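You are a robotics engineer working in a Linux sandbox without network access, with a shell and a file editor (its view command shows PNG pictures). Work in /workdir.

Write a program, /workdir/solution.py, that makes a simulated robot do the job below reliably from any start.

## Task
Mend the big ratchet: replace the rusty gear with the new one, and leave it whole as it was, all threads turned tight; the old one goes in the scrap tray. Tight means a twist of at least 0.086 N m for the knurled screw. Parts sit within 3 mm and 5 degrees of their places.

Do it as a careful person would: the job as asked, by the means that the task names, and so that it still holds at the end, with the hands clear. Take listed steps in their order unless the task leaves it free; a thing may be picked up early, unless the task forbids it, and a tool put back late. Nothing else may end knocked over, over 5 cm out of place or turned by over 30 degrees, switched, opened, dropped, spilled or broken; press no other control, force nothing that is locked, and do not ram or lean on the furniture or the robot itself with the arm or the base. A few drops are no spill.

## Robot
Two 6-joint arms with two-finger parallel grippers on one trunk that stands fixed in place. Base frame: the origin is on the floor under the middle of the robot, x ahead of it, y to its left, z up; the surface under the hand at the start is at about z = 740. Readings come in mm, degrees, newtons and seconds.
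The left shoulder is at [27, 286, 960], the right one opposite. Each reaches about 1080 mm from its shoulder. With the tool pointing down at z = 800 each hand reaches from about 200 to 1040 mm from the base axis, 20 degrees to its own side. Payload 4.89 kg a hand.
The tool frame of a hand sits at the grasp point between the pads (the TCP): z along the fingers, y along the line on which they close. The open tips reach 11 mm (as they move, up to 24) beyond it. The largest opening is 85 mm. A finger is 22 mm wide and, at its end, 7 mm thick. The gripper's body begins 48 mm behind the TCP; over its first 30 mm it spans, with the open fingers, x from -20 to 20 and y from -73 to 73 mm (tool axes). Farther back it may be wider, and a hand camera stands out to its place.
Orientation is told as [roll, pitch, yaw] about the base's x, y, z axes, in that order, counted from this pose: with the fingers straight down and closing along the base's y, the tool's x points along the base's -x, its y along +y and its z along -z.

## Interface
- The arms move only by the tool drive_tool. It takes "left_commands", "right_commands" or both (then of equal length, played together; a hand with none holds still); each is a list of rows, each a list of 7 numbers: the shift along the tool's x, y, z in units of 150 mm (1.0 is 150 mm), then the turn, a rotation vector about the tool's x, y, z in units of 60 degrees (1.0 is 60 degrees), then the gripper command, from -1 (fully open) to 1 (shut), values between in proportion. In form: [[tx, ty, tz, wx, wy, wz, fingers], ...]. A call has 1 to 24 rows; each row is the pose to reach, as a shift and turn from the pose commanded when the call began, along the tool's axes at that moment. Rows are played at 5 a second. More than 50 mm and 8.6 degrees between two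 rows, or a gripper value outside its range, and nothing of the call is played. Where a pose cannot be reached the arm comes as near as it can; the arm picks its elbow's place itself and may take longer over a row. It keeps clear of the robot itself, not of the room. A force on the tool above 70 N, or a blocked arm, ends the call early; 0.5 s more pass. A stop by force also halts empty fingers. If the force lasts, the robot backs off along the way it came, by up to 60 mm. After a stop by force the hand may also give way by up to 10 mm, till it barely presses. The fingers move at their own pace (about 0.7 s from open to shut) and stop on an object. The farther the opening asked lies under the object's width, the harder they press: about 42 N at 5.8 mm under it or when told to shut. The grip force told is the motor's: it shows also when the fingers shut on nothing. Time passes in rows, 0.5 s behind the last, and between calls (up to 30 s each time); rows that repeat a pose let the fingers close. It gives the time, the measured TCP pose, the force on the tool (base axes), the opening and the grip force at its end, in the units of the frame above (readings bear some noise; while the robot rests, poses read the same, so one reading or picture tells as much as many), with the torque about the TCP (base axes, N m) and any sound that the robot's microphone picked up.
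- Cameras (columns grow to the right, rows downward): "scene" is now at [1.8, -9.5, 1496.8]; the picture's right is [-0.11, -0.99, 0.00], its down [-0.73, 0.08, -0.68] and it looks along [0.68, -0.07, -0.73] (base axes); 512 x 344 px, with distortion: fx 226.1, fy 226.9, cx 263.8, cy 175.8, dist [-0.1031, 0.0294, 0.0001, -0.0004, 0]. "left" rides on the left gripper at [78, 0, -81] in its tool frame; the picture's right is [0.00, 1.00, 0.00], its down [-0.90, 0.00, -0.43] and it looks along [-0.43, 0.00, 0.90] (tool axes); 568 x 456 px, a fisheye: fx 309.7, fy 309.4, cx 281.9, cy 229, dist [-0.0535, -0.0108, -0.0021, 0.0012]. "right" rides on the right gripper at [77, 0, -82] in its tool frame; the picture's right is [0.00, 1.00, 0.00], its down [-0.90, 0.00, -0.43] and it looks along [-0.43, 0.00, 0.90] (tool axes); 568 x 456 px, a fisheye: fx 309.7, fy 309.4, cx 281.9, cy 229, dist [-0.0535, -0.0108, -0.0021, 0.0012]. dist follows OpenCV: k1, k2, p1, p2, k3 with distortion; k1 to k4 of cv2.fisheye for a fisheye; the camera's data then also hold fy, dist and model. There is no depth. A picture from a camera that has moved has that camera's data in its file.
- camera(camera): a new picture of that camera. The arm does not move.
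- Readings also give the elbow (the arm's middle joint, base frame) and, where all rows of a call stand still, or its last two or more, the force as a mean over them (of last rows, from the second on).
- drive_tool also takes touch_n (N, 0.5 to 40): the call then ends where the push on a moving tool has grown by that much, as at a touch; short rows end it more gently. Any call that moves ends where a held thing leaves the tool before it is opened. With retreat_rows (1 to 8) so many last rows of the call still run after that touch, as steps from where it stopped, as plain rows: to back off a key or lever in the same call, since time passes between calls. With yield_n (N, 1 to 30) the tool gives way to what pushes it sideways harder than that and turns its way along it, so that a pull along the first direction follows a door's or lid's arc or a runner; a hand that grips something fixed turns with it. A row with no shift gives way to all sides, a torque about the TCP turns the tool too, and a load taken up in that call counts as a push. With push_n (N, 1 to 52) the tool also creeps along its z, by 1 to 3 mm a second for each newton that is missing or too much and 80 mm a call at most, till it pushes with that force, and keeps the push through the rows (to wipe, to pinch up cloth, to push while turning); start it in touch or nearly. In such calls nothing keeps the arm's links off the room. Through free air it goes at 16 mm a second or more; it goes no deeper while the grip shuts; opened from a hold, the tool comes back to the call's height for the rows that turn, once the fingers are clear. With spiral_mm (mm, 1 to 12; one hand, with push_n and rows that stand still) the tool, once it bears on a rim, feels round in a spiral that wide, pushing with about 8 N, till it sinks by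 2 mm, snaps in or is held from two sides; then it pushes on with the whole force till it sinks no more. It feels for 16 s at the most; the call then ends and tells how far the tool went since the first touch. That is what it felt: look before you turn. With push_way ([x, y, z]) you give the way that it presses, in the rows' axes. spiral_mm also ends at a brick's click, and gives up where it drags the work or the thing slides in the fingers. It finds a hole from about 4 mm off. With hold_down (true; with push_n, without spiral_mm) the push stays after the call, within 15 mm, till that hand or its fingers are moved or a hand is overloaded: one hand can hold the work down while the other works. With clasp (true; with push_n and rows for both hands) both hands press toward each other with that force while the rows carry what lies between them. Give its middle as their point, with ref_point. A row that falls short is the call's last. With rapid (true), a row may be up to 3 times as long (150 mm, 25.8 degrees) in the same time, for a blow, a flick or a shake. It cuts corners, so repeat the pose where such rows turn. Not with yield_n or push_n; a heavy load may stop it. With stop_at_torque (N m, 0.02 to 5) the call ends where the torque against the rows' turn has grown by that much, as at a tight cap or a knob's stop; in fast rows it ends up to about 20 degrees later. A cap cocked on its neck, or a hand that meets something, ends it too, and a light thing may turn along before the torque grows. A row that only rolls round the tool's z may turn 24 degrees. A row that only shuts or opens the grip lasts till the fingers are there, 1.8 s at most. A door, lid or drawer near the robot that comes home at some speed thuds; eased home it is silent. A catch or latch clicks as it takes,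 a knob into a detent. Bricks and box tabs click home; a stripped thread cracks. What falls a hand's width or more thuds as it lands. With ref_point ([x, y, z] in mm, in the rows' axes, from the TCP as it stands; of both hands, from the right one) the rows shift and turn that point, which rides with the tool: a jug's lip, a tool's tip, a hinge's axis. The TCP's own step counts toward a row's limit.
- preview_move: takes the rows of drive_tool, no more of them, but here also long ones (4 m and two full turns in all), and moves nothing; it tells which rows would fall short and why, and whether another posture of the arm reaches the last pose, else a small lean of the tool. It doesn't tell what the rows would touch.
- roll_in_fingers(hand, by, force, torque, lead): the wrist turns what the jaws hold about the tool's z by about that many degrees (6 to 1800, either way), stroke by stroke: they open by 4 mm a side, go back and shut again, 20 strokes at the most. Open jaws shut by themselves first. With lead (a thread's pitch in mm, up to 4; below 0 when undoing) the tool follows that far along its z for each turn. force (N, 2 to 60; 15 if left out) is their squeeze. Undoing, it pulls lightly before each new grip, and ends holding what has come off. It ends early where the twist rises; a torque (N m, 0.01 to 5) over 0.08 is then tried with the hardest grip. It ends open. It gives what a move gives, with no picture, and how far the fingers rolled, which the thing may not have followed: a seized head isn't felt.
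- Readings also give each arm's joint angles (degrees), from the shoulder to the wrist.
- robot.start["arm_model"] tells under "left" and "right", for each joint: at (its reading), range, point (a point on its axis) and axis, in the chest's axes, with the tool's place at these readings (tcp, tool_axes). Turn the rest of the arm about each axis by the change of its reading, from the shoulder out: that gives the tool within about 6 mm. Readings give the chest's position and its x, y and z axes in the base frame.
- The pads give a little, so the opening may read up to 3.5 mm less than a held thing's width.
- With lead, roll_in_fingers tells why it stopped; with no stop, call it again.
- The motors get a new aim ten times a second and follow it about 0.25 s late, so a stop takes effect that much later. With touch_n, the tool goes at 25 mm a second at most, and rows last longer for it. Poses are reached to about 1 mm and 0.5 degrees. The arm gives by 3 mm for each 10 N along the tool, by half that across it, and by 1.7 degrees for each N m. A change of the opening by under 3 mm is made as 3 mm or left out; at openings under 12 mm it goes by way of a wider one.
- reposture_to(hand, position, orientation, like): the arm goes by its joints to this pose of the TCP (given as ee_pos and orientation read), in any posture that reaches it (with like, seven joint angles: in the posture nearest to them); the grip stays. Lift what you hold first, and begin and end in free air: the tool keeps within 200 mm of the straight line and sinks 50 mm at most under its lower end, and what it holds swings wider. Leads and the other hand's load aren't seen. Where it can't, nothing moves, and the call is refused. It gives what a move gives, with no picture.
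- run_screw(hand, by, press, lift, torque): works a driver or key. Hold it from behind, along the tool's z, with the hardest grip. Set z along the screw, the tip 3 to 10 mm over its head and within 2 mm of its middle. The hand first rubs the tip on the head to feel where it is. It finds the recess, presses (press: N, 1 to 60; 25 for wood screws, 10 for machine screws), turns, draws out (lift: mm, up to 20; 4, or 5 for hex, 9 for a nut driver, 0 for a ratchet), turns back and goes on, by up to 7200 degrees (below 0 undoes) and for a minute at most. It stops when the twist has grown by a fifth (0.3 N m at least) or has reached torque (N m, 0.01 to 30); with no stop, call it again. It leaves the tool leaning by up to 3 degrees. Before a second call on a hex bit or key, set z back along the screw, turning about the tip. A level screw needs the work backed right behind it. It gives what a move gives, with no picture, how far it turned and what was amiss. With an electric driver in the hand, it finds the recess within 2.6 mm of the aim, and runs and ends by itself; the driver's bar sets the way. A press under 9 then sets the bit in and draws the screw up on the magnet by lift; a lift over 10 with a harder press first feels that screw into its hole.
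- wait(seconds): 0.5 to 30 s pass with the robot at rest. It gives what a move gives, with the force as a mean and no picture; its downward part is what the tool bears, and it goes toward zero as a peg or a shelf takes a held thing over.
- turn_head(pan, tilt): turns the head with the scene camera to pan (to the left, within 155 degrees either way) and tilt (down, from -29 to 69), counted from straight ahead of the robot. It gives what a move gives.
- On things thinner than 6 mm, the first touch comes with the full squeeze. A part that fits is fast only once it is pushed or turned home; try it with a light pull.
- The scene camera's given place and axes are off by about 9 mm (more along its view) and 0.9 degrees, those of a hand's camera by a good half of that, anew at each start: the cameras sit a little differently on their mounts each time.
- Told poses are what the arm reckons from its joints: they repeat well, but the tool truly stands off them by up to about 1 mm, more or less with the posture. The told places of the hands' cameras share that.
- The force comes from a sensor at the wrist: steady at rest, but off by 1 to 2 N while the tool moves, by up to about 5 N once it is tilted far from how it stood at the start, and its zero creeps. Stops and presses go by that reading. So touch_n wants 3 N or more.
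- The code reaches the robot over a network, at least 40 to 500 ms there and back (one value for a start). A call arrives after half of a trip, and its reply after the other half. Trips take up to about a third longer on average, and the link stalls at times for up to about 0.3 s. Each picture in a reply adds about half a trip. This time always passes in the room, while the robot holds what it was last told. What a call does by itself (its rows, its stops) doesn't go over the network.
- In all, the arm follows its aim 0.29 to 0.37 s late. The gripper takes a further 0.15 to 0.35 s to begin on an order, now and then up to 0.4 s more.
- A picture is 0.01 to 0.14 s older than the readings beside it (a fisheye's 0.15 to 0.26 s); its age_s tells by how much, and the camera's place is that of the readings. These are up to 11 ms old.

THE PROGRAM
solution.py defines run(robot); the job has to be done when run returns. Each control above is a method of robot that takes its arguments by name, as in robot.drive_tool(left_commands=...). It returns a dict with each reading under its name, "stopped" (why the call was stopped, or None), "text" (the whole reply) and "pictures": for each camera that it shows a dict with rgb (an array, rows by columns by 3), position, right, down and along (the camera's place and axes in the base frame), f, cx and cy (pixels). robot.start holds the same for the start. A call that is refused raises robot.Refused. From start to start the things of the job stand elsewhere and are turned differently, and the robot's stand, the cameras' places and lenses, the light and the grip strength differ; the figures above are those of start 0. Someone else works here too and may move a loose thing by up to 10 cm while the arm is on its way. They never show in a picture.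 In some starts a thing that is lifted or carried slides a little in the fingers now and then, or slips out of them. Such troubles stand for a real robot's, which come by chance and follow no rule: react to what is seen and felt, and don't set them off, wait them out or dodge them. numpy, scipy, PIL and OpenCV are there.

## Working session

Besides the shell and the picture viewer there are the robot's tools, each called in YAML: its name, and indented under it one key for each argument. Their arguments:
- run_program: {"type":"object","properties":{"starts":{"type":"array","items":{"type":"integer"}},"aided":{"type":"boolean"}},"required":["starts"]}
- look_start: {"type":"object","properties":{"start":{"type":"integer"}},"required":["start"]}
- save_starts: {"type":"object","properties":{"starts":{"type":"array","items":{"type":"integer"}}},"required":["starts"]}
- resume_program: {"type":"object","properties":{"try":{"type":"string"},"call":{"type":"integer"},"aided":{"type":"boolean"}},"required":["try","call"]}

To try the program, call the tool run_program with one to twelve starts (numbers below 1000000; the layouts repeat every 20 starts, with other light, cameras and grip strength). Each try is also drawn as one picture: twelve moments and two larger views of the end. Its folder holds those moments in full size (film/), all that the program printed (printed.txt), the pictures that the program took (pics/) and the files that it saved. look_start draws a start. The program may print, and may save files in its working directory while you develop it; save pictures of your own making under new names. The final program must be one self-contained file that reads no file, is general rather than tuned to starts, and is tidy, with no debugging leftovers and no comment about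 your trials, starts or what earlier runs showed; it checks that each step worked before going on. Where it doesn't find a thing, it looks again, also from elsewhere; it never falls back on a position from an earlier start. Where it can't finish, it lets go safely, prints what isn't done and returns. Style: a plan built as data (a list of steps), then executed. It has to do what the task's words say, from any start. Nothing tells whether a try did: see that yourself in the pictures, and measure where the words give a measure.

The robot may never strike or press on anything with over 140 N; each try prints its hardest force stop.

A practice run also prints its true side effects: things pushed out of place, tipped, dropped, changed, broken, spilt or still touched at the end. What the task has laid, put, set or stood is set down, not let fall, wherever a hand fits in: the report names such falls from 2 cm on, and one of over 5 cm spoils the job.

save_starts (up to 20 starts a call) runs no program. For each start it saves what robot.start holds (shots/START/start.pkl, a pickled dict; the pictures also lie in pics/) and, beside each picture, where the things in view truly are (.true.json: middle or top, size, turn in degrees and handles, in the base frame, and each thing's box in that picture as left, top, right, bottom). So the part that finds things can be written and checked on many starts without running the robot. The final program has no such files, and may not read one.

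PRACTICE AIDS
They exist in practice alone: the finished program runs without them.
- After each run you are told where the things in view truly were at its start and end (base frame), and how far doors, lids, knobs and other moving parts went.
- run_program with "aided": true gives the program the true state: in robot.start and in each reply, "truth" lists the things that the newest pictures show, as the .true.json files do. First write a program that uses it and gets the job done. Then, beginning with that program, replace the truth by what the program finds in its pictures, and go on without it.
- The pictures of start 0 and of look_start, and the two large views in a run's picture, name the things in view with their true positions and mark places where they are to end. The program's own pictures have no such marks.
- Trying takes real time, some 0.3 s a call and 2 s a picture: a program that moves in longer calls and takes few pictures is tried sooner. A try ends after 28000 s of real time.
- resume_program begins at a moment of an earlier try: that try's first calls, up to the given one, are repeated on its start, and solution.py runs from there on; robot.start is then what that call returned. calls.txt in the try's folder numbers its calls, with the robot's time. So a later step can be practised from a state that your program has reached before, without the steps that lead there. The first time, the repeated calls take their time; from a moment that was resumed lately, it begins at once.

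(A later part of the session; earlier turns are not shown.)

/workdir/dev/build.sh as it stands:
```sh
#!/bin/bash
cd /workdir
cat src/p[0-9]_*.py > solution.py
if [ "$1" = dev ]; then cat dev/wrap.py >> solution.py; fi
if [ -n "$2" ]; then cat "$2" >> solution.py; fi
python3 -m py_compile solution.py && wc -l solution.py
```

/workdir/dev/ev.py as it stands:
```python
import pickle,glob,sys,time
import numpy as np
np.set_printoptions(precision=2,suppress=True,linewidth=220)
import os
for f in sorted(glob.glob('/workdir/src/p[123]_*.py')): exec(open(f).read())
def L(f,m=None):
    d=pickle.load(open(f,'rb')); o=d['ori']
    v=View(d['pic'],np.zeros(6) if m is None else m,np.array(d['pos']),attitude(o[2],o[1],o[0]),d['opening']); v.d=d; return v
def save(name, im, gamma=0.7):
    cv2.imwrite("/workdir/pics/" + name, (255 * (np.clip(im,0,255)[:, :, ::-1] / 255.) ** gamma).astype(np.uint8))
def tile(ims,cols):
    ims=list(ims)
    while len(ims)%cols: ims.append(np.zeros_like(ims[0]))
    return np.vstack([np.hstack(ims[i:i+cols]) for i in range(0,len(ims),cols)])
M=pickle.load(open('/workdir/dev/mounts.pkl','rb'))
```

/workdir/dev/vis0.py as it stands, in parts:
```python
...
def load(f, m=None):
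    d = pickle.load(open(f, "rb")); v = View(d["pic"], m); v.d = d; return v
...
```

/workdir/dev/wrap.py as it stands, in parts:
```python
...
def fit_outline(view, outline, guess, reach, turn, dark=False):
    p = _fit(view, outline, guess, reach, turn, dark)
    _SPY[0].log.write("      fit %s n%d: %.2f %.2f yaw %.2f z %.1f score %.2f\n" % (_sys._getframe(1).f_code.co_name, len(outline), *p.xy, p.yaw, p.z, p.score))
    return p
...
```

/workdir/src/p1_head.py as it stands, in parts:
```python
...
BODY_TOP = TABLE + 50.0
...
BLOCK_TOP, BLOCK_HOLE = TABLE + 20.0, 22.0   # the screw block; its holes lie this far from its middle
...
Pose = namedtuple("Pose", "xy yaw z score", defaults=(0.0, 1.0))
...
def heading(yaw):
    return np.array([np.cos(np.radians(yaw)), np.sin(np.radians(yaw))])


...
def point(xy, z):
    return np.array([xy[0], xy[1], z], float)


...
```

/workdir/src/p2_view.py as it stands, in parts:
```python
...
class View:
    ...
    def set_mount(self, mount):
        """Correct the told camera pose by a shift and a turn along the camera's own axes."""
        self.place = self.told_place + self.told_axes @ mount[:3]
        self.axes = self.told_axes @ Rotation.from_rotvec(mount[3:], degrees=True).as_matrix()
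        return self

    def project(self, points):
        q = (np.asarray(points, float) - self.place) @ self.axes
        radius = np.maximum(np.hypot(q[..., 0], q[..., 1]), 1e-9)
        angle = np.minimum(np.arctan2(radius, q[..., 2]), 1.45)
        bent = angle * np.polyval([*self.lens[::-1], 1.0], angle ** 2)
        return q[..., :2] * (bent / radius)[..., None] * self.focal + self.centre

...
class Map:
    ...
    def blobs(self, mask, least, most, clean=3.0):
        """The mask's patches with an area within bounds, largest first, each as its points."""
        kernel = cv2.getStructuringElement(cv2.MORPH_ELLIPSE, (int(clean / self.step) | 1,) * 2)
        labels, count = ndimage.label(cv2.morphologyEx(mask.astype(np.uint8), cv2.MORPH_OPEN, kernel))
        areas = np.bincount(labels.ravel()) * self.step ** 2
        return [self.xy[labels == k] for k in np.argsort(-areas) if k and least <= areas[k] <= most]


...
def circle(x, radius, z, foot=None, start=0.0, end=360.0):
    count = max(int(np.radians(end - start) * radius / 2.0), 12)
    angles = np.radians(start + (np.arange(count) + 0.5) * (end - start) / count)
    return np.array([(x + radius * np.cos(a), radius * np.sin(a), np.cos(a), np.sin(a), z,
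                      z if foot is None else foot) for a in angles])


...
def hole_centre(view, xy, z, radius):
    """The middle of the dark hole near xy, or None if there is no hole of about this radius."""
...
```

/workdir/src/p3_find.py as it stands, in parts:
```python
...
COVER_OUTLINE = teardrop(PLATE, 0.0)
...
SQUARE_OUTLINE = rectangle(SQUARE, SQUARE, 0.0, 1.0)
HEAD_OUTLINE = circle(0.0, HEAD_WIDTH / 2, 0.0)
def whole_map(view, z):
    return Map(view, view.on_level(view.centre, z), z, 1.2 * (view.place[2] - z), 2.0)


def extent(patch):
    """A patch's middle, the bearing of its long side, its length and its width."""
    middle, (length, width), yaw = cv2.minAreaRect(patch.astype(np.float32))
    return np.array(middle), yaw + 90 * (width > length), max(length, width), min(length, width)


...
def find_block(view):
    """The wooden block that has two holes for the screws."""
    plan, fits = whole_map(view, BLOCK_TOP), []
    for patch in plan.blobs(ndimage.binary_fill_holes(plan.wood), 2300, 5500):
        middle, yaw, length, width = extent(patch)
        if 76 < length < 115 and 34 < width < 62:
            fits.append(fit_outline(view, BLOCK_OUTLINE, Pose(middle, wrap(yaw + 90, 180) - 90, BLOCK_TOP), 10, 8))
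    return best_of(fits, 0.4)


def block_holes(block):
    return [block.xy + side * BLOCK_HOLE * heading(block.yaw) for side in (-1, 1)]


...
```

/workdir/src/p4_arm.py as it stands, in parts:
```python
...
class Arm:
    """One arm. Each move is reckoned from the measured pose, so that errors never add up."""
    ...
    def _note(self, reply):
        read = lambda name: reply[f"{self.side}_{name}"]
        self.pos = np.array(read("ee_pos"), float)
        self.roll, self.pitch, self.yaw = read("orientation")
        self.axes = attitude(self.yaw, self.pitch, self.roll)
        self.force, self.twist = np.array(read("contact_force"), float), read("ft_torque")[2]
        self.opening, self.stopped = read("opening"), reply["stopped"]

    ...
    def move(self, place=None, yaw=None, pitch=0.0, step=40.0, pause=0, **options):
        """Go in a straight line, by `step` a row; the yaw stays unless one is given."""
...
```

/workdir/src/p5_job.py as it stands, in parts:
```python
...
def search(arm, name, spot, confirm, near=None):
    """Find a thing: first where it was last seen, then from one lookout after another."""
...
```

```bash
cd /workdir; cat > dev/lg.py <<'E'
import sys,re,glob
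d=glob.glob('/workdir/runs/%s_*'%sys.argv[1])[0]; a,b=int(sys.argv[2]),int(sys.argv[3]); n=0
pat=sys.argv[4] if len(sys.argv)>4 else None
for l in open(d+'/log.txt'):
    m=re.match(r'(\d+) ',l)
    if m: n=int(m.group(1))
    if a<=n<=b and (not pat or re.search(pat,l)):
        l=l.rstrip().replace(', ',',').replace("'",'').replace('the force on the tool changed by as much as was asked; the comm','TOUCH').replace('ght hand): ','').replace('t hand): ','')
        l=re.sub(r'TOUCH[a-z ]*','TOUCH ',l); l=re.sub(r'^(\d+ \S+ )\w+>',r'\1',l); l=re.sub(r'o\[[^,]*,[^,]*,([^\]]*)\]',r'y\1',l)
        print(l[:230])
E
python3 dev/lg.py 015 1 50; python3 dev/lg.py 015 72 100
```

```text
1 1.9 retire l 6 p[519.7,429.9,999.4] y0.0 F[0.1,0.0,0.8] T0.0 op85.2/0.1
2 4.7 find_the_ratchet r 6 p[660.3,-41.6,999.3] y-0.1 F[-0.4,-0.3,-0.1] T-0.01 op85.2/0.0
4 5.8 find_the_ratchet r camera p[660.3,-41.8,999.4] y-0.1 F[-0.2,-0.2,0.1] T-0.02 op85.2/0.1
5 8.3 peer r 3 p[709.0,-33.1,910.7] y0.1 F[-0.7,-0.4,0.8] T-0.03 op85.2/0.1
7 9.4 peer r camera p[709.0,-33.2,910.7] y0.1 F[-0.7,-0.3,0.8] T-0.02 op85.2/0.0
      fit find_ratchet n151: 678.61 -34.59 yaw -90.29 z 790.0 score 0.33
8 11.4 look_at_block r 3 p[659.3,-40.1,999.9] y-0.1 F[-0.5,-0.4,0.2] T-0.02 op85.2/0.1
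10 12.6 look_at_block r camera p[659.4,-40.0,1000.4] y0.0 F[-0.4,0.2,0.3] T-0.01 op85.2/0.1
11 14.4 look_at_block r 4 p[520.5,-39.7,1000.3] y0.0 F[-0.2,-0.3,-0.1] T-0.01 op85.2/0.1
13 15.5 look_at_block r camera p[520.4,-39.7,1000.5] y0.0 F[0.1,-0.1,0.0] T-0.02 op85.2/0.1
      fit find_block n124: 561.98 -276.39 yaw -90.08 z 760.0 score 0.50
14 17.9 look_at_block>peer r 7 p[596.7,-277.3,875.1] y0.0 F[-0.5,0.0,0.5] T0.01 op85.2/0.1
16 19.1 look_at_block>peer r camera p[596.7,-276.9,875.2] y0.0 F[-0.8,-0.1,0.6] T-0.01 op85.2/0.1
      fit find_block n124: 563.37 -284.12 yaw -90.08 z 760.0 score 0.64
17 20.5 calibrate_camera r 2 p[613.3,-283.5,845.6] y0.1 F[-1.2,-0.4,1.3] T0.0 op85.2/0.1
19 21.6 calibrate_camera r camera p[613.1,-283.7,845.3] y0.1 F[-1.3,-0.4,0.8] T-0.02 op85.2/0.0
      fit find_block n124: 563.94 -284.26 yaw -90.08 z 760.0 score 0.63
20 23.5 calibrate_camera r 4 p[563.3,-284.3,898.9] y0.1 F[0.3,0.0,0.1] T-0.01 op85.2/0.0
22 24.6 calibrate_camera r camera p[563.3,-284.2,899.2] y0.1 F[0.4,-0.1,0.0] T-0.01 op85.2/0.0
      fit find_block n124: 563.15 -284.07 yaw -90.00 z 760.0 score 0.58
23 28.1 calibrate_camera r 12 p[563.3,-284.3,850.1] y-90.4 F[0.4,-0.1,0.2] T-0.01 op85.2/0.0
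25 29.2 calibrate_camera r camera p[563.5,-284.4,850.0] y-90.3 F[0.4,-0.3,0.5] T-0.01 op85.2/0.1
      fit find_block n124: 569.82 -287.46 yaw -89.84 z 760.0 score 0.59
26 32.0 calibrate_camera r 8 p[563.7,-284.1,850.4] y90.0 F[0.0,0.0,0.0] T-0.02 op85.2/0.1
28 33.1 calibrate_camera r camera p[563.7,-284.1,850.4] y90.0 F[0.3,-0.1,0.0] T-0.02 op85.2/0.1
      fit find_block n124: 560.32 -292.59 yaw -89.84 z 760.0 score 0.64
29 36.6 calibrate_camera r 12 p[563.6,-284.0,819.9] y0.1 F[0.2,-0.2,0.2] T-0.01 op85.2/0.1
31 37.7 calibrate_camera r camera p[563.5,-284.0,819.6] y0.2 F[-0.1,0.2,0.4] T-0.02 op85.2/0.1
      fit find_block n124: 562.43 -282.95 yaw -90.29 z 760.0 score 0.51
32 39.2 peer>rise r 2 p[562.7,-283.9,875.0] y0.2 F[0.4,0.1,-0.1] T-0.03 op85.2/0.2
33 41.3 peer r 6 p[713.2,-80.0,874.3] y-0.2 F[-1.0,-0.5,0.5] T-0.02 op85.2/0.0
35 42.4 peer r camera p[714.2,-80.1,874.4] y-0.3 F[-0.8,-0.6,0.6] T-0.03 op85.2/0.1
      fit find_ratchet n151: 679.92 -39.90 yaw -89.76 z 790.0 score 0.48
36 44.1 measure_ratchet r 2 p[680.5,-93.2,875.1] y0.2 F[0.0,-0.1,-0.2] T-0.02 op85.2/0.0
37 45.1 measure_ratchet r 1 p[679.9,-93.0,859.9] y0.7 F[0.1,0.0,0.5] T-0.02 op85.2/0.1
39 46.2 measure_ratchet r camera p[679.7,-93.0,860.1] y0.7 F[0.3,0.0,0.7] T-0.02 op85.2/0.1
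      fit refit n151: 679.17 -39.60 yaw -89.88 z 790.0 score 0.46
40 48.1 set_grip r 1 p[679.7,-93.0,860.0] y0.7 F[0.5,0.2,0.4] T-0.03 op40.3/0.1
41 49.0 rise r 1 p[679.7,-93.0,875.0] y0.7 F[0.3,0.2,-0.2] T-0.03 op40.3/0.0
42 50.0 take_out_screw r 1 p[679.2,-129.8,875.2] y-0.2 F[-0.1,-0.2,0.4] T-0.01 op40.3/0.0
43 50.9 take_out_screw r 1 p[679.1,-129.1,851.7] y0.3 F[0.1,0.2,0.3] T-0.02 op40.3/0.0
45 52.1 take_out_screw r camera p[679.2,-129.2,851.5] y0.2 F[0.3,-0.1,0.1] T-0.02 op40.3/0.1
      fit refit n26: 678.60 -130.12 yaw 0.00 z 809.0 score 0.55
46 54.2 take_out_screw r 6 p[679.0,-130.4,851.5] y-120.1 F[0.5,-0.1,0.0] T-0.01 op40.3/0.1
47 55.6 set_grip r 1 p[679.0,-130.4,851.5] y-120.0 F[0.5,0.1,0.1] T-0.01 op28.5/0.1
48 56.8 lower r 2 p[678.2,-129.4,832.9] y-120.0 F[0.2,-0.2,-0.3] T-0.01 op28.5/0.0
49 57.8 lower r 1 p[678.5,-130.7,826.2] y-120.0 F[0.3,-0.1,0.1] T-0.02 op28.5/0.1
50 58.7 lower r 1 p[678.9,-129.8,823.0] y-120.0 F[0.2,-0.3,0.2] T-0.02 op28.5/0.1
72 96.0 grip_screw>take>set_grip r 1 p[679.1,-130.6,821.3] y-120.1 F[3.1,-1.4,0.2] T-0.02 op16.7/36.7
73 96.9 grip_screw>take r 1 p[679.1,-130.6,821.3] y-120.1 F[3.2,-1.2,0.3] T-0.02 op16.7/37.1
74 100.1 take_out_screw r 12 p[679.1,-129.9,822.2] y162.1 F[0.2,0.0,0.7] T-0.03 op16.7/37.5  [screw2 680 -130 800 y-42 t0]
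75 101.4 grip_screw>set_grip r 1 p[679.1,-129.9,822.3] y162.2 F[0.2,0.3,0.2] T-0.02 op28.5/0.1
76 104.6 grip_screw r 12 p[678.3,-129.9,820.9] y-120.2 F[0.0,0.2,-0.1] T-0.03 op28.5/0.0
77 105.5 grip_screw r 1 p[678.4,-129.9,820.8] y-120.0 F[0.0,0.1,0.0] T-0.02 op28.5/0.0
78 106.9 grip_screw>take>set_grip r 1 p[679.0,-131.3,820.9] y-120.0 F[2.7,-0.9,0.2] T-0.02 op16.7/36.5
79 107.8 grip_screw>take r 1 p[679.0,-131.3,820.9] y-120.0 F[2.7,-0.9,0.0] T-0.02 op16.7/37.2
80 111.0 take_out_screw r 12 p[678.6,-129.6,822.0] y162.1 F[0.5,3.0,0.3] T-0.03 op16.7/37.3  [screw2 680 -130 800 y-120 t0]
81 112.3 grip_screw>set_grip r 1 p[678.4,-130.4,821.9] y162.1 F[0.2,0.1,0.1] T-0.02 op28.5/0.0
82 115.5 grip_screw r 12 p[678.6,-129.8,821.9] y-120.0 F[0.0,0.3,-0.3] T-0.02 op28.5/0.1
83 116.4 grip_screw r 1 p[678.7,-130.2,821.0] y-119.8 F[-0.1,0.0,0.2] T-0.02 op28.5/0.1
84 117.8 grip_screw>take>set_grip r 1 p[679.4,-130.4,821.2] y-119.9 F[2.3,-1.1,0.1] T-0.02 op16.4/36.7
85 118.7 grip_screw>take r 1 p[679.4,-130.4,821.2] y-119.9 F[2.5,-1.0,0.2] T-0.02 op16.4/37.2
86 121.9 take_out_screw r 12 p[679.3,-129.8,822.1] y162.2 F[1.3,2.8,0.3] T-0.03 op16.4/36.1  [screw2 680 -130 801 y162 t0]
87 123.0 grip_screw>set_grip r 1 p[679.1,-130.9,822.0] y162.2 F[0.2,0.6,0.0] T-0.02 op27.9/0.0
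88 126.2 grip_screw r 12 p[678.3,-129.3,821.2] y-120.5 F[0.3,-0.3,0.1] T-0.03 op27.9/0.0
89 127.1 grip_screw r 1 p[678.4,-130.6,820.9] y-119.9 F[0.1,0.1,-0.1] T-0.03 op27.9/0.1
90 128.5 grip_screw>take>set_grip r 1 p[679.3,-131.0,821.4] y-119.9 F[2.7,-1.3,0.3] T-0.02 op16.7/36.8
91 129.4 grip_screw>take r 1 p[679.3,-131.0,821.4] y-119.9 F[2.6,-1.3,0.3] T-0.03 op16.7/37.1
92 132.6 take_out_screw r 12 p[678.6,-130.0,822.0] y162.2 F[0.6,2.4,-0.1] T-0.02 op16.7/36.9  [screw2 680 -130 802 y84 t0]
93 134.5 holds_fast r 6{touch_n: 5.0} p[678.4,-130.7,826.8] y162.0 F[0.1,0.4,0.0] T-0.02 op16.7/36.6  [screw2 680 -131 807 y84 t0]
94 136.1 take_out_screw r 4 p[678.5,-129.7,841.6] y162.0 F[0.5,-0.1,-0.4] T-0.02 op16.7/36.8  [screw2 680 -130 822 y84 t0]
95 137.4 rise r 3 p[678.7,-129.4,875.2] y162.0 F[-0.1,0.2,-0.1] T-0.02 op16.7/37.0  [screw2 680 -130 855 y84 t0]
96 142.4 take_out_screw r 21 p[565.6,-268.1,875.0] y0.6 F[0.4,0.3,0.0] T-0.02 op16.7/37.1  [screw2 565 -268 855 y-78 t0]
97 143.7 take_out_screw r 3 p[564.8,-267.9,824.9] y0.1 F[0.2,0.5,-0.1] T-0.01 op16.7/37.1  [screw2 564 -267 805 y-78 t1]
99 144.8 take_out_screw r camera p[564.9,-268.0,824.8] y0.1 F[0.2,0.1,0.1] T-0.02 op16.7/37.1  [screw2 564 -267 804 y-78 t1]
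      fit find_block n124: 564.21 -289.49 yaw -90.00 z 760.0 score 0.53
100 146.2 take_out_screw r 1 p[564.2,-266.6,815.2] y0.1 F[-0.1,0.1,-0.1] T-0.02 op16.7/37.3  [screw2 563 -266 795 y-78 t0]
```

```bash
cd /workdir/dev; cat > t9.py <<'E'
from ev import *
def calib(views,level,B):
    sights=[]
    for view in views:
        view.set_mount(np.zeros(6)); seen=find_block(view)
        holes=[hole_centre(view,xy,level,3.8) for xy in block_holes(seen)]
        holes.sort(key=lambda xy: xy@heading(-90))
        sights.append((view,view.project([point(xy,level) for xy in holes])))
    return sights
def solve(sights,level,B):
    def misfit(x):
        holes=[point(xy,level) for xy in block_holes(Pose(x[6:8],x[8]))]
        return np.concatenate([((view.set_mount(x[:6]).project(holes)-pixels)/0.3).ravel() for view,pixels in sights]+[x[:3]/5.0,x[3:6]/0.5])
    return optimize.least_squares(misfit,[*np.zeros(6),*B,-90])
S={}
for d in sorted(glob.glob('../runs/012_start*')):
    vs=[L(f'{d}/cal{k}.pkl') for k in range(5)]; B=np.array(vs[0].d['known']['screw block']['centre'][:2]); S[d]=(calib(vs,759.5,B),B)
for level in (759,760,761):
    rows=[]
    for d,(si,B) in S.items():
        f=solve(si,level,B); m=f.x[:6]; out=[*(f.x[6:8]-B),np.abs(f.fun).max()]
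        for n in ('rat0','rat1'):
            v=L(f'{d}/{n}.pkl',m); G=np.array(v.d['known']['rusty gear']['centre'][:2])
            p=fit_outline(v,COVER_OUTLINE,Pose(G+[1,-1],-89,BODY_TOP),3,2,dark=True); out+=[*(p.xy-G)]
            for k in (53,90):
                s=G+[0,-k]; p=fit_outline(v,HEAD_OUTLINE,Pose(s+[1,1],0,809),2.5,0); out+=[*(p.xy-s)]
        v=L(f'{d}/newnear.pkl',m); g=v.d['known']['new gear']; N=np.array(g['centre'][:2])
        p=fit_outline(v,SQUARE_OUTLINE,Pose(N+[1,-1],g['yaw']+3,803),4,8); out+=[*(p.xy-N)]
        rows.append(out)
    rows=np.array(rows); print(level,'mn',rows.mean(0)); print('    sd',rows.std(0))
vs=[L('../runs/015_start4/v%03d.pkl'%k) for k in (19,22,25,28,31)]; si=calib(vs,759.5,None)
for level in (759,760,761):
    f=solve(si,level,[565,-290]); print(f.x,np.abs(f.fun).max()); m=f.x[:6]
    print(fit_outline(L('../runs/015_start4/v045.pkl',m),HEAD_OUTLINE,Pose([680,-130],0,809),2.5,0))
print(np.load('m4.npy'))
E
python3 t9.py; python3 lg.py 015 101 108; python3 lg.py 015 168 262 | grep -v "set_grip\|rise\|camera"
```

```text
101 147.6 set_in>lower r 3{touch_n: 5.0} p[563.9,-267.7,808.0] y0.1 F[0.0,0.2,0.1] T-0.01 op16.7/36.6  [screw2 563 -268 788 y-78 t0]
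102 148.9 set_in>lower r 3{touch_n: 5.0} p[564.7,-267.9,800.4] y0.1 F[0.2,-0.1,0.4] T-0.01 op16.7/36.1  [screw2 564 -268 780 y-78 t0]
103 149.9 set_in>lower r 1{touch_n: 5.0} p[564.2,-267.6,797.2] y0.1 F[0.0,0.2,0.1] T-0.01 op16.7/36.9  [screw2 563 -267 777 y-78 t0]
104 150.8 set_in>lower r 1{touch_n: 5.0} p[564.1,-267.5,796.4] y0.1 F[0.1,0.4,0.2] T-0.01 op16.7/36.8  [screw2 563 -267 776 y-78 t0]
105 153.7 set_in r 14{touch_n: 5.0} p[564.0,-267.7,783.7] y0.1 F[0.4,0.0,1.3] T-0.01 op16.7/36.2 1 (rithe force on the tool changed by as much as was asked; the [screw2 563 -267 763 y-78 t0]
106 155.1 set_grip r 1 p[564.0,-267.6,783.6] y0.1 F[0.3,0.3,0.3] T-0.01 op27.9/0.0  [screw2 563 -267 761 y-78 t0]
107 156.2 rise r 2 p[563.8,-267.5,820.0] y0.1 F[0.1,0.0,-0.2] T-0.02 op27.9/0.0
108 157.6 set_grip r 1 p[563.8,-267.5,820.0] y0.1 F[-0.1,0.0,-0.2] T-0.02 op40.0/0.0
168 257.7 take_out_screw r 1 p[564.0,-311.3,815.4] y0.0 F[0.2,-0.1,-0.1] T-0.02 op16.7/36.1  [screw1 564 -311 795 y-81 t0]
169 259.0 set_in>lower r 3{touch_n: 5.0} p[564.2,-311.5,807.0] y0.3 F[0.0,-0.2,0.5] T0.0 op16.7/36.8  [screw1 564 -311 787 y-81 t0]
170 260.4 set_in>lower r 3{touch_n: 5.0} p[564.1,-311.5,800.8] y0.3 F[-0.1,0.1,0.0] T-0.01 op16.7/36.9  [screw1 564 -311 781 y-81 t0]
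171 261.5 set_in>lower r 2{touch_n: 5.0} p[564.3,-311.6,797.7] y0.0 F[0.2,0.2,0.0] T-0.01 op16.7/37.0  [screw1 564 -312 777 y-81 t0]
172 262.4 set_in>lower r 1{touch_n: 5.0} p[564.1,-311.8,795.4] y-0.1 F[0.2,0.0,0.0] T-0.01 op16.7/36.9  [screw1 564 -312 775 y-81 t0]
173 265.4 set_in r 14{touch_n: 5.0} p[564.2,-311.4,783.7] y0.3 F[0.2,0.0,0.4] T-0.01 op16.7/36.5 2 (rithe force on the tool changed by as much as was asked; the [screw1 564 -311 763 y-81 t0]
177 271.4 free_spot r 7 p[528.9,-70.4,1000.6] y0.0 F[-0.2,-0.3,0.3] T-0.02 op27.9/0.2
181 276.1 take_cover r 5 p[679.3,-40.2,874.4] y0.1 F[0.1,-0.2,0.0] T-0.02 op56.1/0.1
182 277.1 take_cover r 1 p[679.1,-39.1,858.0] y0.0 F[-0.2,0.0,0.4] T-0.01 op56.1/0.1
183 278.4 take_cover>lower r 3 p[679.0,-40.0,829.5] y0.0 F[0.3,0.0,-0.2] T-0.01 op56.1/0.1
184 279.5 take_cover>lower r 1 p[679.2,-39.0,822.7] y0.4 F[-0.1,0.0,0.2] T-0.01 op56.1/0.0
185 280.5 take_cover>lower r 1 p[679.0,-40.0,819.9] y-0.1 F[0.2,0.1,0.3] T-0.02 op56.1/0.1
186 281.4 take_cover>lower r 1 p[679.2,-39.7,817.9] y0.4 F[0.3,0.0,0.2] T-0.01 op56.1/0.1
188 284.3 take_cover>take r 1 p[679.3,-39.7,818.1] y0.4 F[0.8,0.1,0.3] T-0.02 op38.8/36.6
189 286.7 take_cover r 8 p[679.2,-38.8,857.7] y0.4 F[-0.1,0.0,-2.4] T-0.01 op38.8/36.2  [cover 680 -76 837 y-90 t0] [rusty gear 680 -40 795 y-90 t0]
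191 290.2 take_off_cover r 8 p[507.2,-4.4,874.8] y0.4 F[0.0,-0.2,-2.7] T-0.02 op38.8/36.8  [cover 508 -41 854 y-90 t0]
192 291.7 take_off_cover r 4 p[506.5,-3.9,792.7] y-0.1 F[-0.2,0.1,-1.9] T-0.02 op38.8/36.8  [cover 507 -41 772 y-90 t0]
193 293.3 set_in>lower r 4{touch_n: 5.0} p[506.6,-4.8,783.0] y-0.1 F[0.2,-0.2,-1.8] T-0.01 op38.8/36.4  [cover 507 -42 762 y-90 t0]
194 294.6 set_in>lower r 3{touch_n: 5.0} p[507.3,-3.9,775.5] y-0.1 F[0.2,-0.1,-2.3] T-0.02 op38.8/36.7  [cover 508 -41 754 y-90 t0]
195 295.6 set_in>lower r 1{touch_n: 5.0} p[507.6,-4.1,772.9] y0.4 F[-0.3,0.2,-2.5] T-0.01 op38.8/36.8  [cover 508 -41 752 y-90 t1]
196 296.6 set_in>lower r 1{touch_n: 5.0} p[506.5,-3.9,771.0] y0.4 F[0.2,-0.1,-2.2] T-0.02 op38.8/36.9  [cover 507 -40 750 y-90 t0]
197 298.1 set_in r 8{touch_n: 5.0} p[507.0,-3.4,768.3] y-0.1 F[0.0,0.0,-2.0] T-0.01 op38.8/36.6  (rithe force on the tool changed by as much as was asked; the  [cover 507 -40 747 y-90 t0]
200 303.8 retire r 10 p[520.0,-429.9,999.9] y-0.1 F[0.2,0.1,-0.2] T-0.02 op56.1/0.1
201 307.6 scrap_rusty_gear l 11 p[660.2,-39.3,998.7] y0.1 F[0.0,-0.2,0.0] T-0.01 op85.2/0.0
204 311.6 peer l 5 p[733.8,127.6,940.0] y0.1 F[-0.6,-0.4,-0.1] T-0.02 op85.2/0.1
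208 316.2 take_gear l 5 p[679.0,-39.2,874.3] y0.1 F[-0.4,0.2,-0.2] T0.0 op40.0/0.2
209 317.2 take_gear l 1 p[678.9,-39.3,866.3] y0.1 F[-0.1,-0.9,0.6] T0.0 op40.0/0.1
210 318.3 take_gear>lower l 2 p[678.6,-39.4,843.4] y0.0 F[0.3,-0.7,0.1] T0.0 op40.0/0.1
211 320.1 take_gear>lower l 1 p[679.7,-39.4,836.1] y0.1 F[0.0,-0.7,0.9] T-0.01 op40.0/0.1
212 321.1 take_gear>lower l 1 p[679.7,-39.1,833.2] y0.1 F[0.2,-0.2,0.9] T0.01 op40.0/0.0
213 322.1 take_gear>lower l 1 p[678.4,-40.0,830.3] y0.1 F[0.0,-0.4,0.7] T0.0 op40.0/0.0
215 324.4 take_gear>take l 1 p[678.3,-39.9,830.3] y0.1 F[-0.6,0.3,0.5] T0.0 op18.9/36.8
216 326.5 take_gear l 7 p[678.8,-39.7,865.6] y0.1 F[0.3,-0.4,-3.5] T0.0 op18.9/36.8  [rusty gear 681 -40 830 y-90 t0]
218 330.2 peer l 8 p[733.2,130.2,939.1] y0.0 F[-0.8,-1.3,-3.7] T-0.07 op18.9/36.7  [rusty gear 726 130 904 y-90 t15]
221 332.9 scrap_rusty_gear l 3 p[703.1,129.8,875.7] y0.1 F[-0.1,-0.9,-3.0] T0.0 op18.9/37.0  [rusty gear 705 130 840 y-90 t0]
222 333.9 scrap_rusty_gear l 1 p[701.1,129.5,851.5] y0.1 F[0.5,-0.5,-2.8] T0.01 op18.9/36.9  [rusty gear 703 129 816 y-90 t0]
223 336.4 set_in>lower l 9{touch_n: 5.0} p[702.0,130.2,826.8] y0.1 F[-0.2,-0.6,-2.7] T0.0 op18.9/36.4  [rusty gear 704 130 791 y-90 t0]
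224 337.8 set_in>lower l 3{touch_n: 5.0} p[702.2,130.5,820.2] y-0.4 F[-0.1,0.1,-2.6] T-0.01 op18.9/36.9  [rusty gear 704 130 784 y-90 t0]
225 338.9 set_in>lower l 2{touch_n: 5.0} p[702.3,129.4,817.1] y0.1 F[0.4,-0.3,-3.0] T0.01 op18.9/36.3  [rusty gear 704 129 781 y-90 t0]
226 339.9 set_in>lower l 1{touch_n: 5.0} p[702.0,130.4,814.8] y0.1 F[-0.2,-0.1,-2.1] T-0.01 op18.9/37.1  [rusty gear 704 131 779 y-90 t1]
227 341.8 set_in l 8{touch_n: 5.0} p[702.3,129.6,811.5] y0.1 F[0.6,-0.7,-1.9] T0.0 op18.9/36.7  (lefthe force on the tool changed by as much as was asked; the c [rusty gear 704 130 776 y-90 t1]
230 347.0 retire l 9 p[520.5,430.1,1000.0] y0.1 F[0.4,-1.0,0.4] T0.01 op40.3/0.0
232 351.3 fit_new_gear r 10 p[659.2,-39.5,1000.0] y-0.2 F[-0.5,-0.9,0.2] T-0.03 op85.2/0.1
235 354.1 look_at_gear>peer r 3 p[614.5,-31.1,880.2] y0.4 F[-0.8,-0.1,0.6] T0.0 op85.2/0.1
      fit look_at_gear n76: 578.27 -31.51 yaw 38.52 z 803.0 score 0.47
239 359.2 look_at_gear r 6 p[578.3,-31.5,874.8] y38.5 F[0.5,-0.1,0.0] T-0.03 op45.3/0.2
240 360.2 look_at_gear r 1 p[578.5,-31.4,848.6] y38.5 F[0.0,0.0,0.0] T-0.01 op45.3/0.1
      fit refit n76: 577.74 -32.34 yaw 38.88 z 803.0 score 0.53
244 363.7 take_gear r 1 p[577.6,-32.6,842.3] y38.8 F[0.2,0.1,0.5] T-0.01 op40.0/0.0
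245 364.8 take_gear>lower r 2 p[577.8,-32.5,820.4] y38.9 F[0.0,0.0,0.2] T-0.02 op40.0/0.1
246 365.8 take_gear>lower r 1 p[578.0,-31.8,813.0] y38.9 F[0.3,-0.1,0.1] T0.0 op40.0/0.1
247 366.7 take_gear>lower r 1 p[578.1,-32.8,810.0] y38.9 F[0.3,0.4,0.1] T-0.01 op40.0/0.0
248 367.7 take_gear>lower r 1 p[577.0,-31.6,808.1] y38.9 F[0.3,0.0,0.0] T0.0 op40.0/0.1
250 370.2 take_gear>take r 1 p[577.1,-31.7,808.1] y38.9 F[0.5,-0.2,0.0] T-0.01 op18.9/37.1
251 372.3 take_gear r 7 p[576.8,-32.3,842.5] y38.9 F[0.2,0.1,-3.9] T-0.01 op18.9/37.0  [new gear 578 -31 806 y129 t1]
253 375.6 fit_new_gear r 5 p[678.9,-39.8,895.6] y-0.1 F[-0.2,0.5,-3.8] T-0.01 op18.9/37.0  [new gear 680 -40 859 y90 t1]
254 376.6 fit_new_gear r 1 p[678.7,-39.8,871.1] y-0.1 F[0.3,0.1,-3.5] T-0.01 op18.9/37.0  [new gear 680 -40 835 y90 t0]
255 378.0 set_in>lower r 3{touch_n: 5.0} p[678.9,-39.7,864.6] y0.4 F[0.5,0.4,-3.3] T-0.01 op18.9/36.8  [new gear 680 -40 828 y90 t0]
256 379.3 set_in>lower r 3{touch_n: 5.0} p[679.9,-39.4,857.8] y0.4 F[0.0,0.3,-3.6] T0.0 op18.9/37.0  [new gear 681 -39 822 y90 t0]
257 380.2 set_in>lower r 1{touch_n: 5.0} p[678.9,-39.0,855.7] y-0.1 F[0.1,-0.1,-3.5] T-0.01 op18.9/37.4  [new gear 681 -39 819 y90 t1]
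258 381.2 set_in>lower r 1{touch_n: 5.0} p[678.8,-40.3,852.4] y-0.1 F[0.1,-0.1,-3.4] T0.01 op18.9/37.2  [new gear 680 -40 816 y90 t0]
259 385.4 set_in r 20{touch_n: 5.0} p[678.9,-39.8,831.0] y0.3 F[0.3,0.0,-2.7] T-0.01 op18.9/36.7 8 (rithe force on the tool changed by as much as was asked; the [new gear 680 -40 795 y90 t0]Traceback (most recent call last):
  File "/workdir/dev/t9.py", line 17, in <module>
    vs=[L(f'{d}/cal{k}.pkl') for k in range(5)]; B=np.array(vs[0].d['known']['screw block']['centre'][:2]); S[d]=(calib(vs,759.5,B),B)
                                                                                                                  ~~~~~^^^^^^^^^^^^
  File "/workdir/dev/t9.py", line 6, in calib
    holes=[hole_centre(view,xy,level,3.8) for xy in block_holes(seen)]
                                                    ~~~~~~~~~~~^^^^^^
  File "<string>", line 58, in block_holes
AttributeError: 'NoneType' object has no attribute 'xy'
```

```bash
cd /workdir/dev; sed -i 's/    return best_of(fits, 0.4)$/    return best_of(fits, 0.28)/' ../src/p3_find.py; python3 t9.py; python3 lg.py 015 266 345 | grep -v "set_grip\|rise\|camera\|>take r\|take_cover>lower\|w lower"
```

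```text
      fit find_cover n151: 507.62 -3.47 yaw 269.59 z 740.0 score 0.56
267 395.0 confirm r 2 p[508.5,-56.1,845.0] y-0.6 F[0.8,0.3,0.3] T-0.01 op85.2/0.0
268 396.0 confirm r 1 p[506.7,-56.9,810.4] y-0.5 F[0.2,0.2,0.3] T-0.01 op85.2/0.1
      fit refit n151: 506.42 -3.70 yaw 269.67 z 740.0 score 0.59
273 401.3 take_cover r 2 p[506.0,-3.3,874.1] y-0.6 F[0.2,-0.5,-0.1] T0.0 op56.1/0.0
274 402.4 take_cover r 2 p[506.6,-3.4,808.2] y-0.6 F[-0.2,0.1,0.4] T-0.01 op56.1/0.1
281 411.9 take_cover r 8 p[506.2,-3.5,807.7] y-0.6 F[0.4,0.3,-2.5] T0.0 op38.4/36.1  [cover 507 -40 787 y-90 t0]
283 416.0 put_on_cover r 8 p[678.8,-39.1,875.2] y0.5 F[0.1,1.0,-2.4] T-0.01 op38.4/35.9  [cover 680 -76 855 y-89 t0]
284 417.0 put_on_cover r 1 p[679.6,-39.1,862.3] y0.0 F[0.4,0.2,-2.0] T-0.01 op38.4/36.9  [cover 680 -76 842 y-90 t0]
285 419.1 set_in>lower r 7{touch_n: 5.0} p[678.9,-39.9,843.3] y0.0 F[0.4,0.1,-2.1] T-0.02 op38.4/36.2  [cover 680 -77 823 y-90 t0]
286 420.4 set_in>lower r 3{touch_n: 5.0} p[678.9,-39.7,835.9] y0.0 F[0.2,-0.1,-2.5] T0.0 op38.4/36.7  [cover 680 -76 815 y-90 t0]
287 421.6 set_in>lower r 2{touch_n: 5.0} p[680.0,-39.9,832.2] y0.5 F[0.1,0.3,-2.4] T-0.01 op38.4/36.3  [cover 681 -76 812 y-89 t0]
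288 422.9 set_in>lower r 1{touch_n: 5.0} p[679.2,-38.8,831.2] y0.0 F[0.4,0.0,-2.3] T-0.01 op38.4/36.4  [cover 680 -76 811 y-90 t0]
289 426.1 set_in r 15{touch_n: 5.0} p[679.1,-39.1,817.8] y0.0 F[-0.1,0.4,-1.3] T0.0 op38.4/36.4 3 (rithe force on the tool changed by as much as was asked; the [new gear 680 -39 795 y90 t0] [cover 680 -76 797 y-90 t0]
293 431.9 look_at_block>peer r 6 p[599.2,-290.2,874.5] y0.0 F[-0.6,0.1,0.1] T0.01 op40.0/0.0
      fit find_block n124: 564.58 -289.55 yaw -89.37 z 760.0 score 0.64
296 434.5 start_screw r 2 p[565.0,-311.4,875.3] y0.4 F[0.2,-0.1,-0.8] T-0.01 op40.0/0.0
297 435.8 start_screw r 2 p[564.1,-311.9,815.9] y0.0 F[0.0,0.1,0.2] T-0.01 op40.0/0.0
      fit refit n26: 562.42 -311.54 yaw 0.00 z 774.0 score 0.47
301 439.6 lower r 2 p[562.8,-311.6,799.0] y0.0 F[0.1,0.2,-0.2] T-0.01 op27.9/0.1
302 440.6 lower r 1 p[562.7,-311.6,791.0] y0.0 F[0.2,0.6,0.0] T0.0 op27.9/0.1
303 441.5 lower r 1 p[561.7,-311.6,787.8] y0.5 F[0.1,0.1,-0.1] T0.0 op27.9/0.0
304 442.4 lower r 1 p[562.9,-311.6,786.9] y0.0 F[-0.1,0.2,0.0] T0.0 op27.9/0.0
306 444.7 take r 1 p[562.7,-311.6,786.9] y0.0 F[0.3,0.2,-0.2] T-0.01 op16.7/36.9
307 446.5 start_screw r 5 p[562.9,-311.6,806.3] y0.0 F[-0.1,0.4,-0.6] T-0.02 op16.7/36.8  [screw1 564 -311 781 y-82 t1]
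309 451.0 start_screw r 10 p[679.6,-92.8,875.5] y0.0 F[0.1,0.2,-0.1] T-0.01 op16.7/37.0  [screw1 681 -92 850 y-82 t0]
310 451.9 start_screw r 1 p[679.4,-92.6,852.7] y-0.1 F[-0.2,0.0,-0.1] T-0.02 op16.7/36.8  [screw1 681 -93 828 y-82 t0]
311 454.1 start_screw r 7 p[680.0,-92.9,852.2] y162.2 F[0.1,0.3,-0.4] T-0.01 op16.7/36.7  [screw1 679 -92 827 y80 t0]
312 455.2 set_in>lower r 2{touch_n: 5.0} p[678.7,-92.5,846.1] y162.1 F[0.2,0.2,0.1] T0.0 op16.7/37.1  [screw1 678 -92 821 y80 t1]
313 456.6 set_in>lower r 3{touch_n: 5.0} p[678.9,-92.6,839.5] y162.1 F[-0.1,0.4,-0.3] T0.0 op16.7/36.9  [screw1 678 -92 814 y80 t1]
314 457.7 set_in>lower r 2{touch_n: 5.0} p[679.9,-92.6,836.3] y162.1 F[0.2,0.2,0.1] T0.0 op16.7/36.6  [screw1 679 -92 811 y80 t1]
315 458.7 set_in>lower r 1{touch_n: 5.0} p[678.8,-92.5,834.2] y162.1 F[0.6,-0.1,-0.2] T-0.01 op16.7/37.1  [screw1 678 -92 809 y80 t1]
316 460.7 set_in r 10{touch_n: 5.0} p[679.6,-93.0,827.4] y161.7 F[0.6,-0.1,0.2] T-0.02 op16.7/36.4  (rithe force on the tool changed by as much as was asked; the  [screw1 680 -93 802 y72 t0]
317 464.3 start_screw r 12{push_n: 4.0} p[679.8,-93.0,826.5] y-120.1 F[1.8,-0.8,2.7] T0.01 op16.7/36.8  [screw1 680 -93 801 y150 t0]
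319 469.2 grip_screw r 12 p[678.6,-91.9,824.3] y162.3 F[-0.2,0.1,0.1] T-0.01 op28.5/0.0
320 470.1 grip_screw r 1 p[679.5,-93.0,825.9] y162.2 F[-0.2,0.3,-0.3] T-0.01 op28.5/0.0
323 473.6 start_screw r 1{touch_n: 4.0} p[679.5,-92.8,825.9] y162.1 F[2.8,0.9,-0.3] T-0.01 op16.7/36.4
324 477.2 start_screw r 12{push_n: 4.0} p[679.8,-93.2,825.2] y-120.2 F[1.9,-2.0,3.8] T0.0 op16.7/36.9  [screw1 680 -93 800 y-132 t0]
326 482.1 grip_screw r 12 p[678.0,-91.9,823.7] y162.2 F[0.0,0.2,-0.4] T-0.01 op28.5/0.0
327 483.1 grip_screw r 1 p[679.1,-93.0,825.1] y162.0 F[0.3,0.3,-0.3] T0.0 op28.5/0.0
330 487.0 holds_fast r 6{touch_n: 5.0} p[679.2,-93.0,825.2] y162.0 F[-0.2,-0.1,-0.2] T-0.01 op16.7/36.3  (rithe force on the tool changed by as much as was asked; the
331 488.0 holds_fast r 1 p[679.2,-93.0,825.2] y162.0 F[-0.1,0.2,-0.3] T0.0 op16.7/37.1
336 497.5 look_at_block>peer r 21 p[599.3,-289.5,874.5] y0.0 F[-0.8,0.0,-0.1] T0.01 op40.3/0.0
      fit find_block n124: 564.62 -289.86 yaw -89.61 z 760.0 score 0.66
339 500.1 start_screw r 2 p[564.4,-268.1,875.3] y0.0 F[0.4,-0.1,-0.3] T-0.01 op40.3/0.1
340 501.3 start_screw r 2 p[564.8,-267.3,816.3] y0.1 F[-0.1,0.1,0.0] T0.0 op40.3/0.1
      fit refit n26: 561.55 -267.33 yaw 0.00 z 774.0 score 0.41
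344 505.1 lower r 2 p[560.8,-267.3,798.7] y0.1 F[-0.1,-0.1,0.0] T0.01 op28.5/0.2
345 506.1 lower r 1 p[561.8,-267.3,791.4] y0.1 F[0.0,0.1,0.1] T0.0 op28.5/0.1Traceback (most recent call last):
  File "/workdir/dev/t9.py", line 17, in <module>
    vs=[L(f'{d}/cal{k}.pkl') for k in range(5)]; B=np.array(vs[0].d['known']['screw block']['centre'][:2]); S[d]=(calib(vs,759.5,B),B)
                                                                                                                  ~~~~~^^^^^^^^^^^^
  File "/workdir/dev/t9.py", line 6, in calib
    holes=[hole_centre(view,xy,level,3.8) for xy in block_holes(seen)]
                                                    ~~~~~~~~~~~^^^^^^
  File "<string>", line 58, in block_holes
AttributeError: 'NoneType' object has no attribute 'xy'
```

```bash
cd /workdir/dev; cat > t10.py <<'E'
from ev import *
ims=[]
for d in sorted(glob.glob('../runs/012_start*')):
  for k in range(5):
    v=L(f'{d}/cal{k}.pkl')
    if find_block(v) is None:
        p=whole_map(v,BLOCK_TOP); print(d,k,[(len(b)*4,extent(b)) for b in p.blobs(ndimage.binary_fill_holes(p.wood),500,9000)])
for n in (45,299,343):
    f='../runs/015_start4/v%03d.pkl'%n; d=pickle.load(open(f,'rb')); v=L(f,d['mount']); 
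    c,z={45:([680,-130],809),299:([564,-311.4],774),343:([563.5,-267.5],774)}[n]
    uv=v.project(point(c,z)); s=6; x0,y0=int(uv[0])-40,int(uv[1])-50
    im=cv2.resize(v.rgb[y0:y0+90,x0:x0+80],None,fx=s,fy=s,interpolation=cv2.INTER_CUBIC).copy()
    for zz in (z,z-14):
        o=circle(0,8.35,0); P=v.project(np.c_[o[:,:2]+c,np.full(len(o),zz)])
        for p in P: cv2.circle(im,(int((p[0]-x0+.5)*s),int((p[1]-y0+.5)*s)),2,(0,255,0),-1)
    ims.append(im[::-1,::-1])
save('m.png',tile(ims,3),0.5)
E
ls ../runs/015_start4/v29* ../runs/015_start4/v34*; python3 t10.py
```

```text
../runs/015_start4/v295.pkl
../runs/015_start4/v299.pkl
../runs/015_start4/v342.pkl
../runs/012_start25 1 [(3104, (array([ 509.59, -129.39]), 180.0, 60.0, 50.0)), (2884, (array([ 517.59, -236.39]), 90.0, 76.0, 36.0)), (1828, (array([ 647.59, -154.39]), 180.0, 80.0, 24.0)), (1384, (array([ 656.59, -294.39]), 180.0, 62.0, 24.0))]
../runs/012_start28 3 [(3584, (array([ 595.63, -140.24]), 90.0, 62.00000762939453, 60.0)), (2924, (array([ 609.63, -245.24]), 90.0, 76.0, 36.0))]
../runs/012_start28 4 [(3720, (array([ 602.52, -134.56]), 90.0, 60.0, 59.99999237060547)), (2964, (array([ 612.52, -244.56]), 90.0, 75.99998474121094, 36.0))]Traceback (most recent call last):
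  File "/workdir/dev/t10.py", line 9, in <module>
    f='../runs/015_start4/v%03d.pkl'%n; d=pickle.load(open(f,'rb')); v=L(f,d['mount']);
                                                      ~~~~^^^^^^^^
FileNotFoundError: [Errno 2] No such file or directory: '../runs/015_start4/v343.pkl'
```

```bash
cd /workdir/dev; sed -i 's/343/342/g' t10.py; sed -i 's/if 76 < length < 115 and 34 < width < 62:/if 68 < length < 115 and 30 < width < 0.62 * length:/' ../src/p3_find.py; python3 t10.py; python3 t9.py
```

```text
759 mn [ 0.01 -0.18  1.35 -0.06 -0.29 -0.41 -0.53 -0.43 -0.27 -0.34 -0.27 -0.96 -0.41 -1.06  0.06 -0.95 -0.17]
    sd [0.35 0.29 0.38 0.58 0.34 0.37 0.43 0.39 0.44 0.56 0.52 0.43 0.48 0.45 0.38 0.51 0.59]
760 mn [ 0.07 -0.18  2.13  0.21 -0.11 -0.11 -0.57 -0.05 -0.46  0.1  -0.01 -0.41 -0.45 -0.53 -0.3  -0.45 -0.27]
    sd [0.35 0.29 0.65 0.59 0.37 0.37 0.43 0.35 0.5  0.58 0.44 0.43 0.45 0.46 0.37 0.48 0.52]
761 mn [ 0.13 -0.18  3.67  0.49 -0.18  0.21 -0.61  0.28 -0.62  0.44  0.2   0.13 -0.51 -0.04 -0.65  0.05 -0.4 ]
    sd [0.35 0.29 0.7  0.61 0.36 0.38 0.41 0.34 0.36 0.59 0.43 0.42 0.46 0.44 0.34 0.49 0.52]
[  -3.43    0.62   -4.43   -0.33   -0.41   -0.26  565.07 -289.42  -89.81] 1.1954802666918833
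Pose(xy=array([ 678.57, -130.08]), yaw=0.0, z=809.0, score=0.5481088161468506)
[  -3.45    1.05   -5.59   -0.32   -0.41   -0.25  565.13 -289.43  -89.82] 2.8065331025103055
Pose(xy=array([ 679.17, -130.08]), yaw=0.0, z=809.0, score=0.5486735105514526)
[  -3.47    1.47   -6.76   -0.31   -0.4    -0.23  565.19 -289.44  -89.83] 4.410118113160024
Pose(xy=array([ 679.77, -130.08]), yaw=0.0, z=809.0, score=0.5465705394744873)
[-3.11  2.93 -5.78  0.26 -0.5  -0.13]
```

View /workdir/pics/m.png

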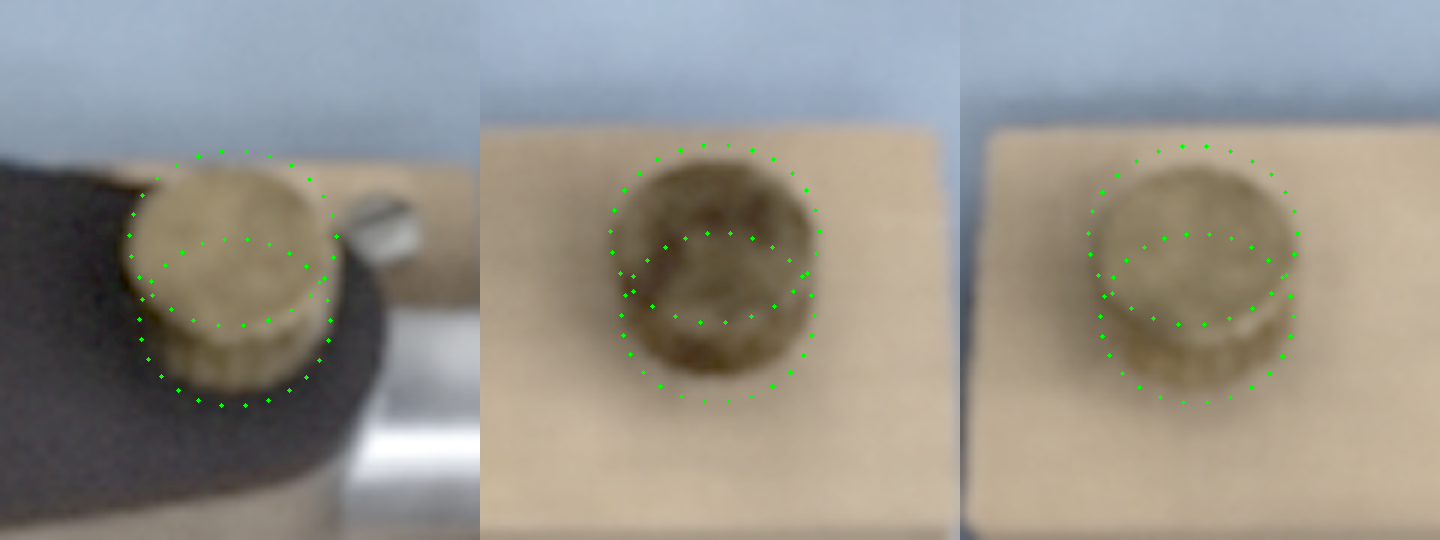

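```bash
cd /workdir; cat > dev/x1.py <<'E'

def run(robot):
    a = Arm(robot, "right", None)
    a.move(np.array([600., -150, 900]), 0.0)
    def step(v):
        a._note(robot.drive_tool(right_commands=[[-v[0]/150, v[1]/150, -v[2]/150, 0, 0, -v[3]/60, -1]]))
    for name, k, d in (("x", 0, .25), ("y", 1, .25), ("yaw", 3, .12)):
        out = []
        for s in [1]*9 + [-1]*9:
            v = np.zeros(4); v[k] = s*d; step(v); out.append([*a.pos, a.yaw][k])
        print(name, np.round(np.array(out) - out[0], 1).tolist())
    out = []
    for dz in (-12, -7, -3, -2, -2, -10, 15, 20, -20, -3, -3):
        step([0, 0, dz, 0]); out.append([*a.pos, a.roll, a.pitch, a.yaw])
    print(np.round(out, 1))
E
dev/build.sh nodev dev/x1.py
```

```text
793 solution.py
```

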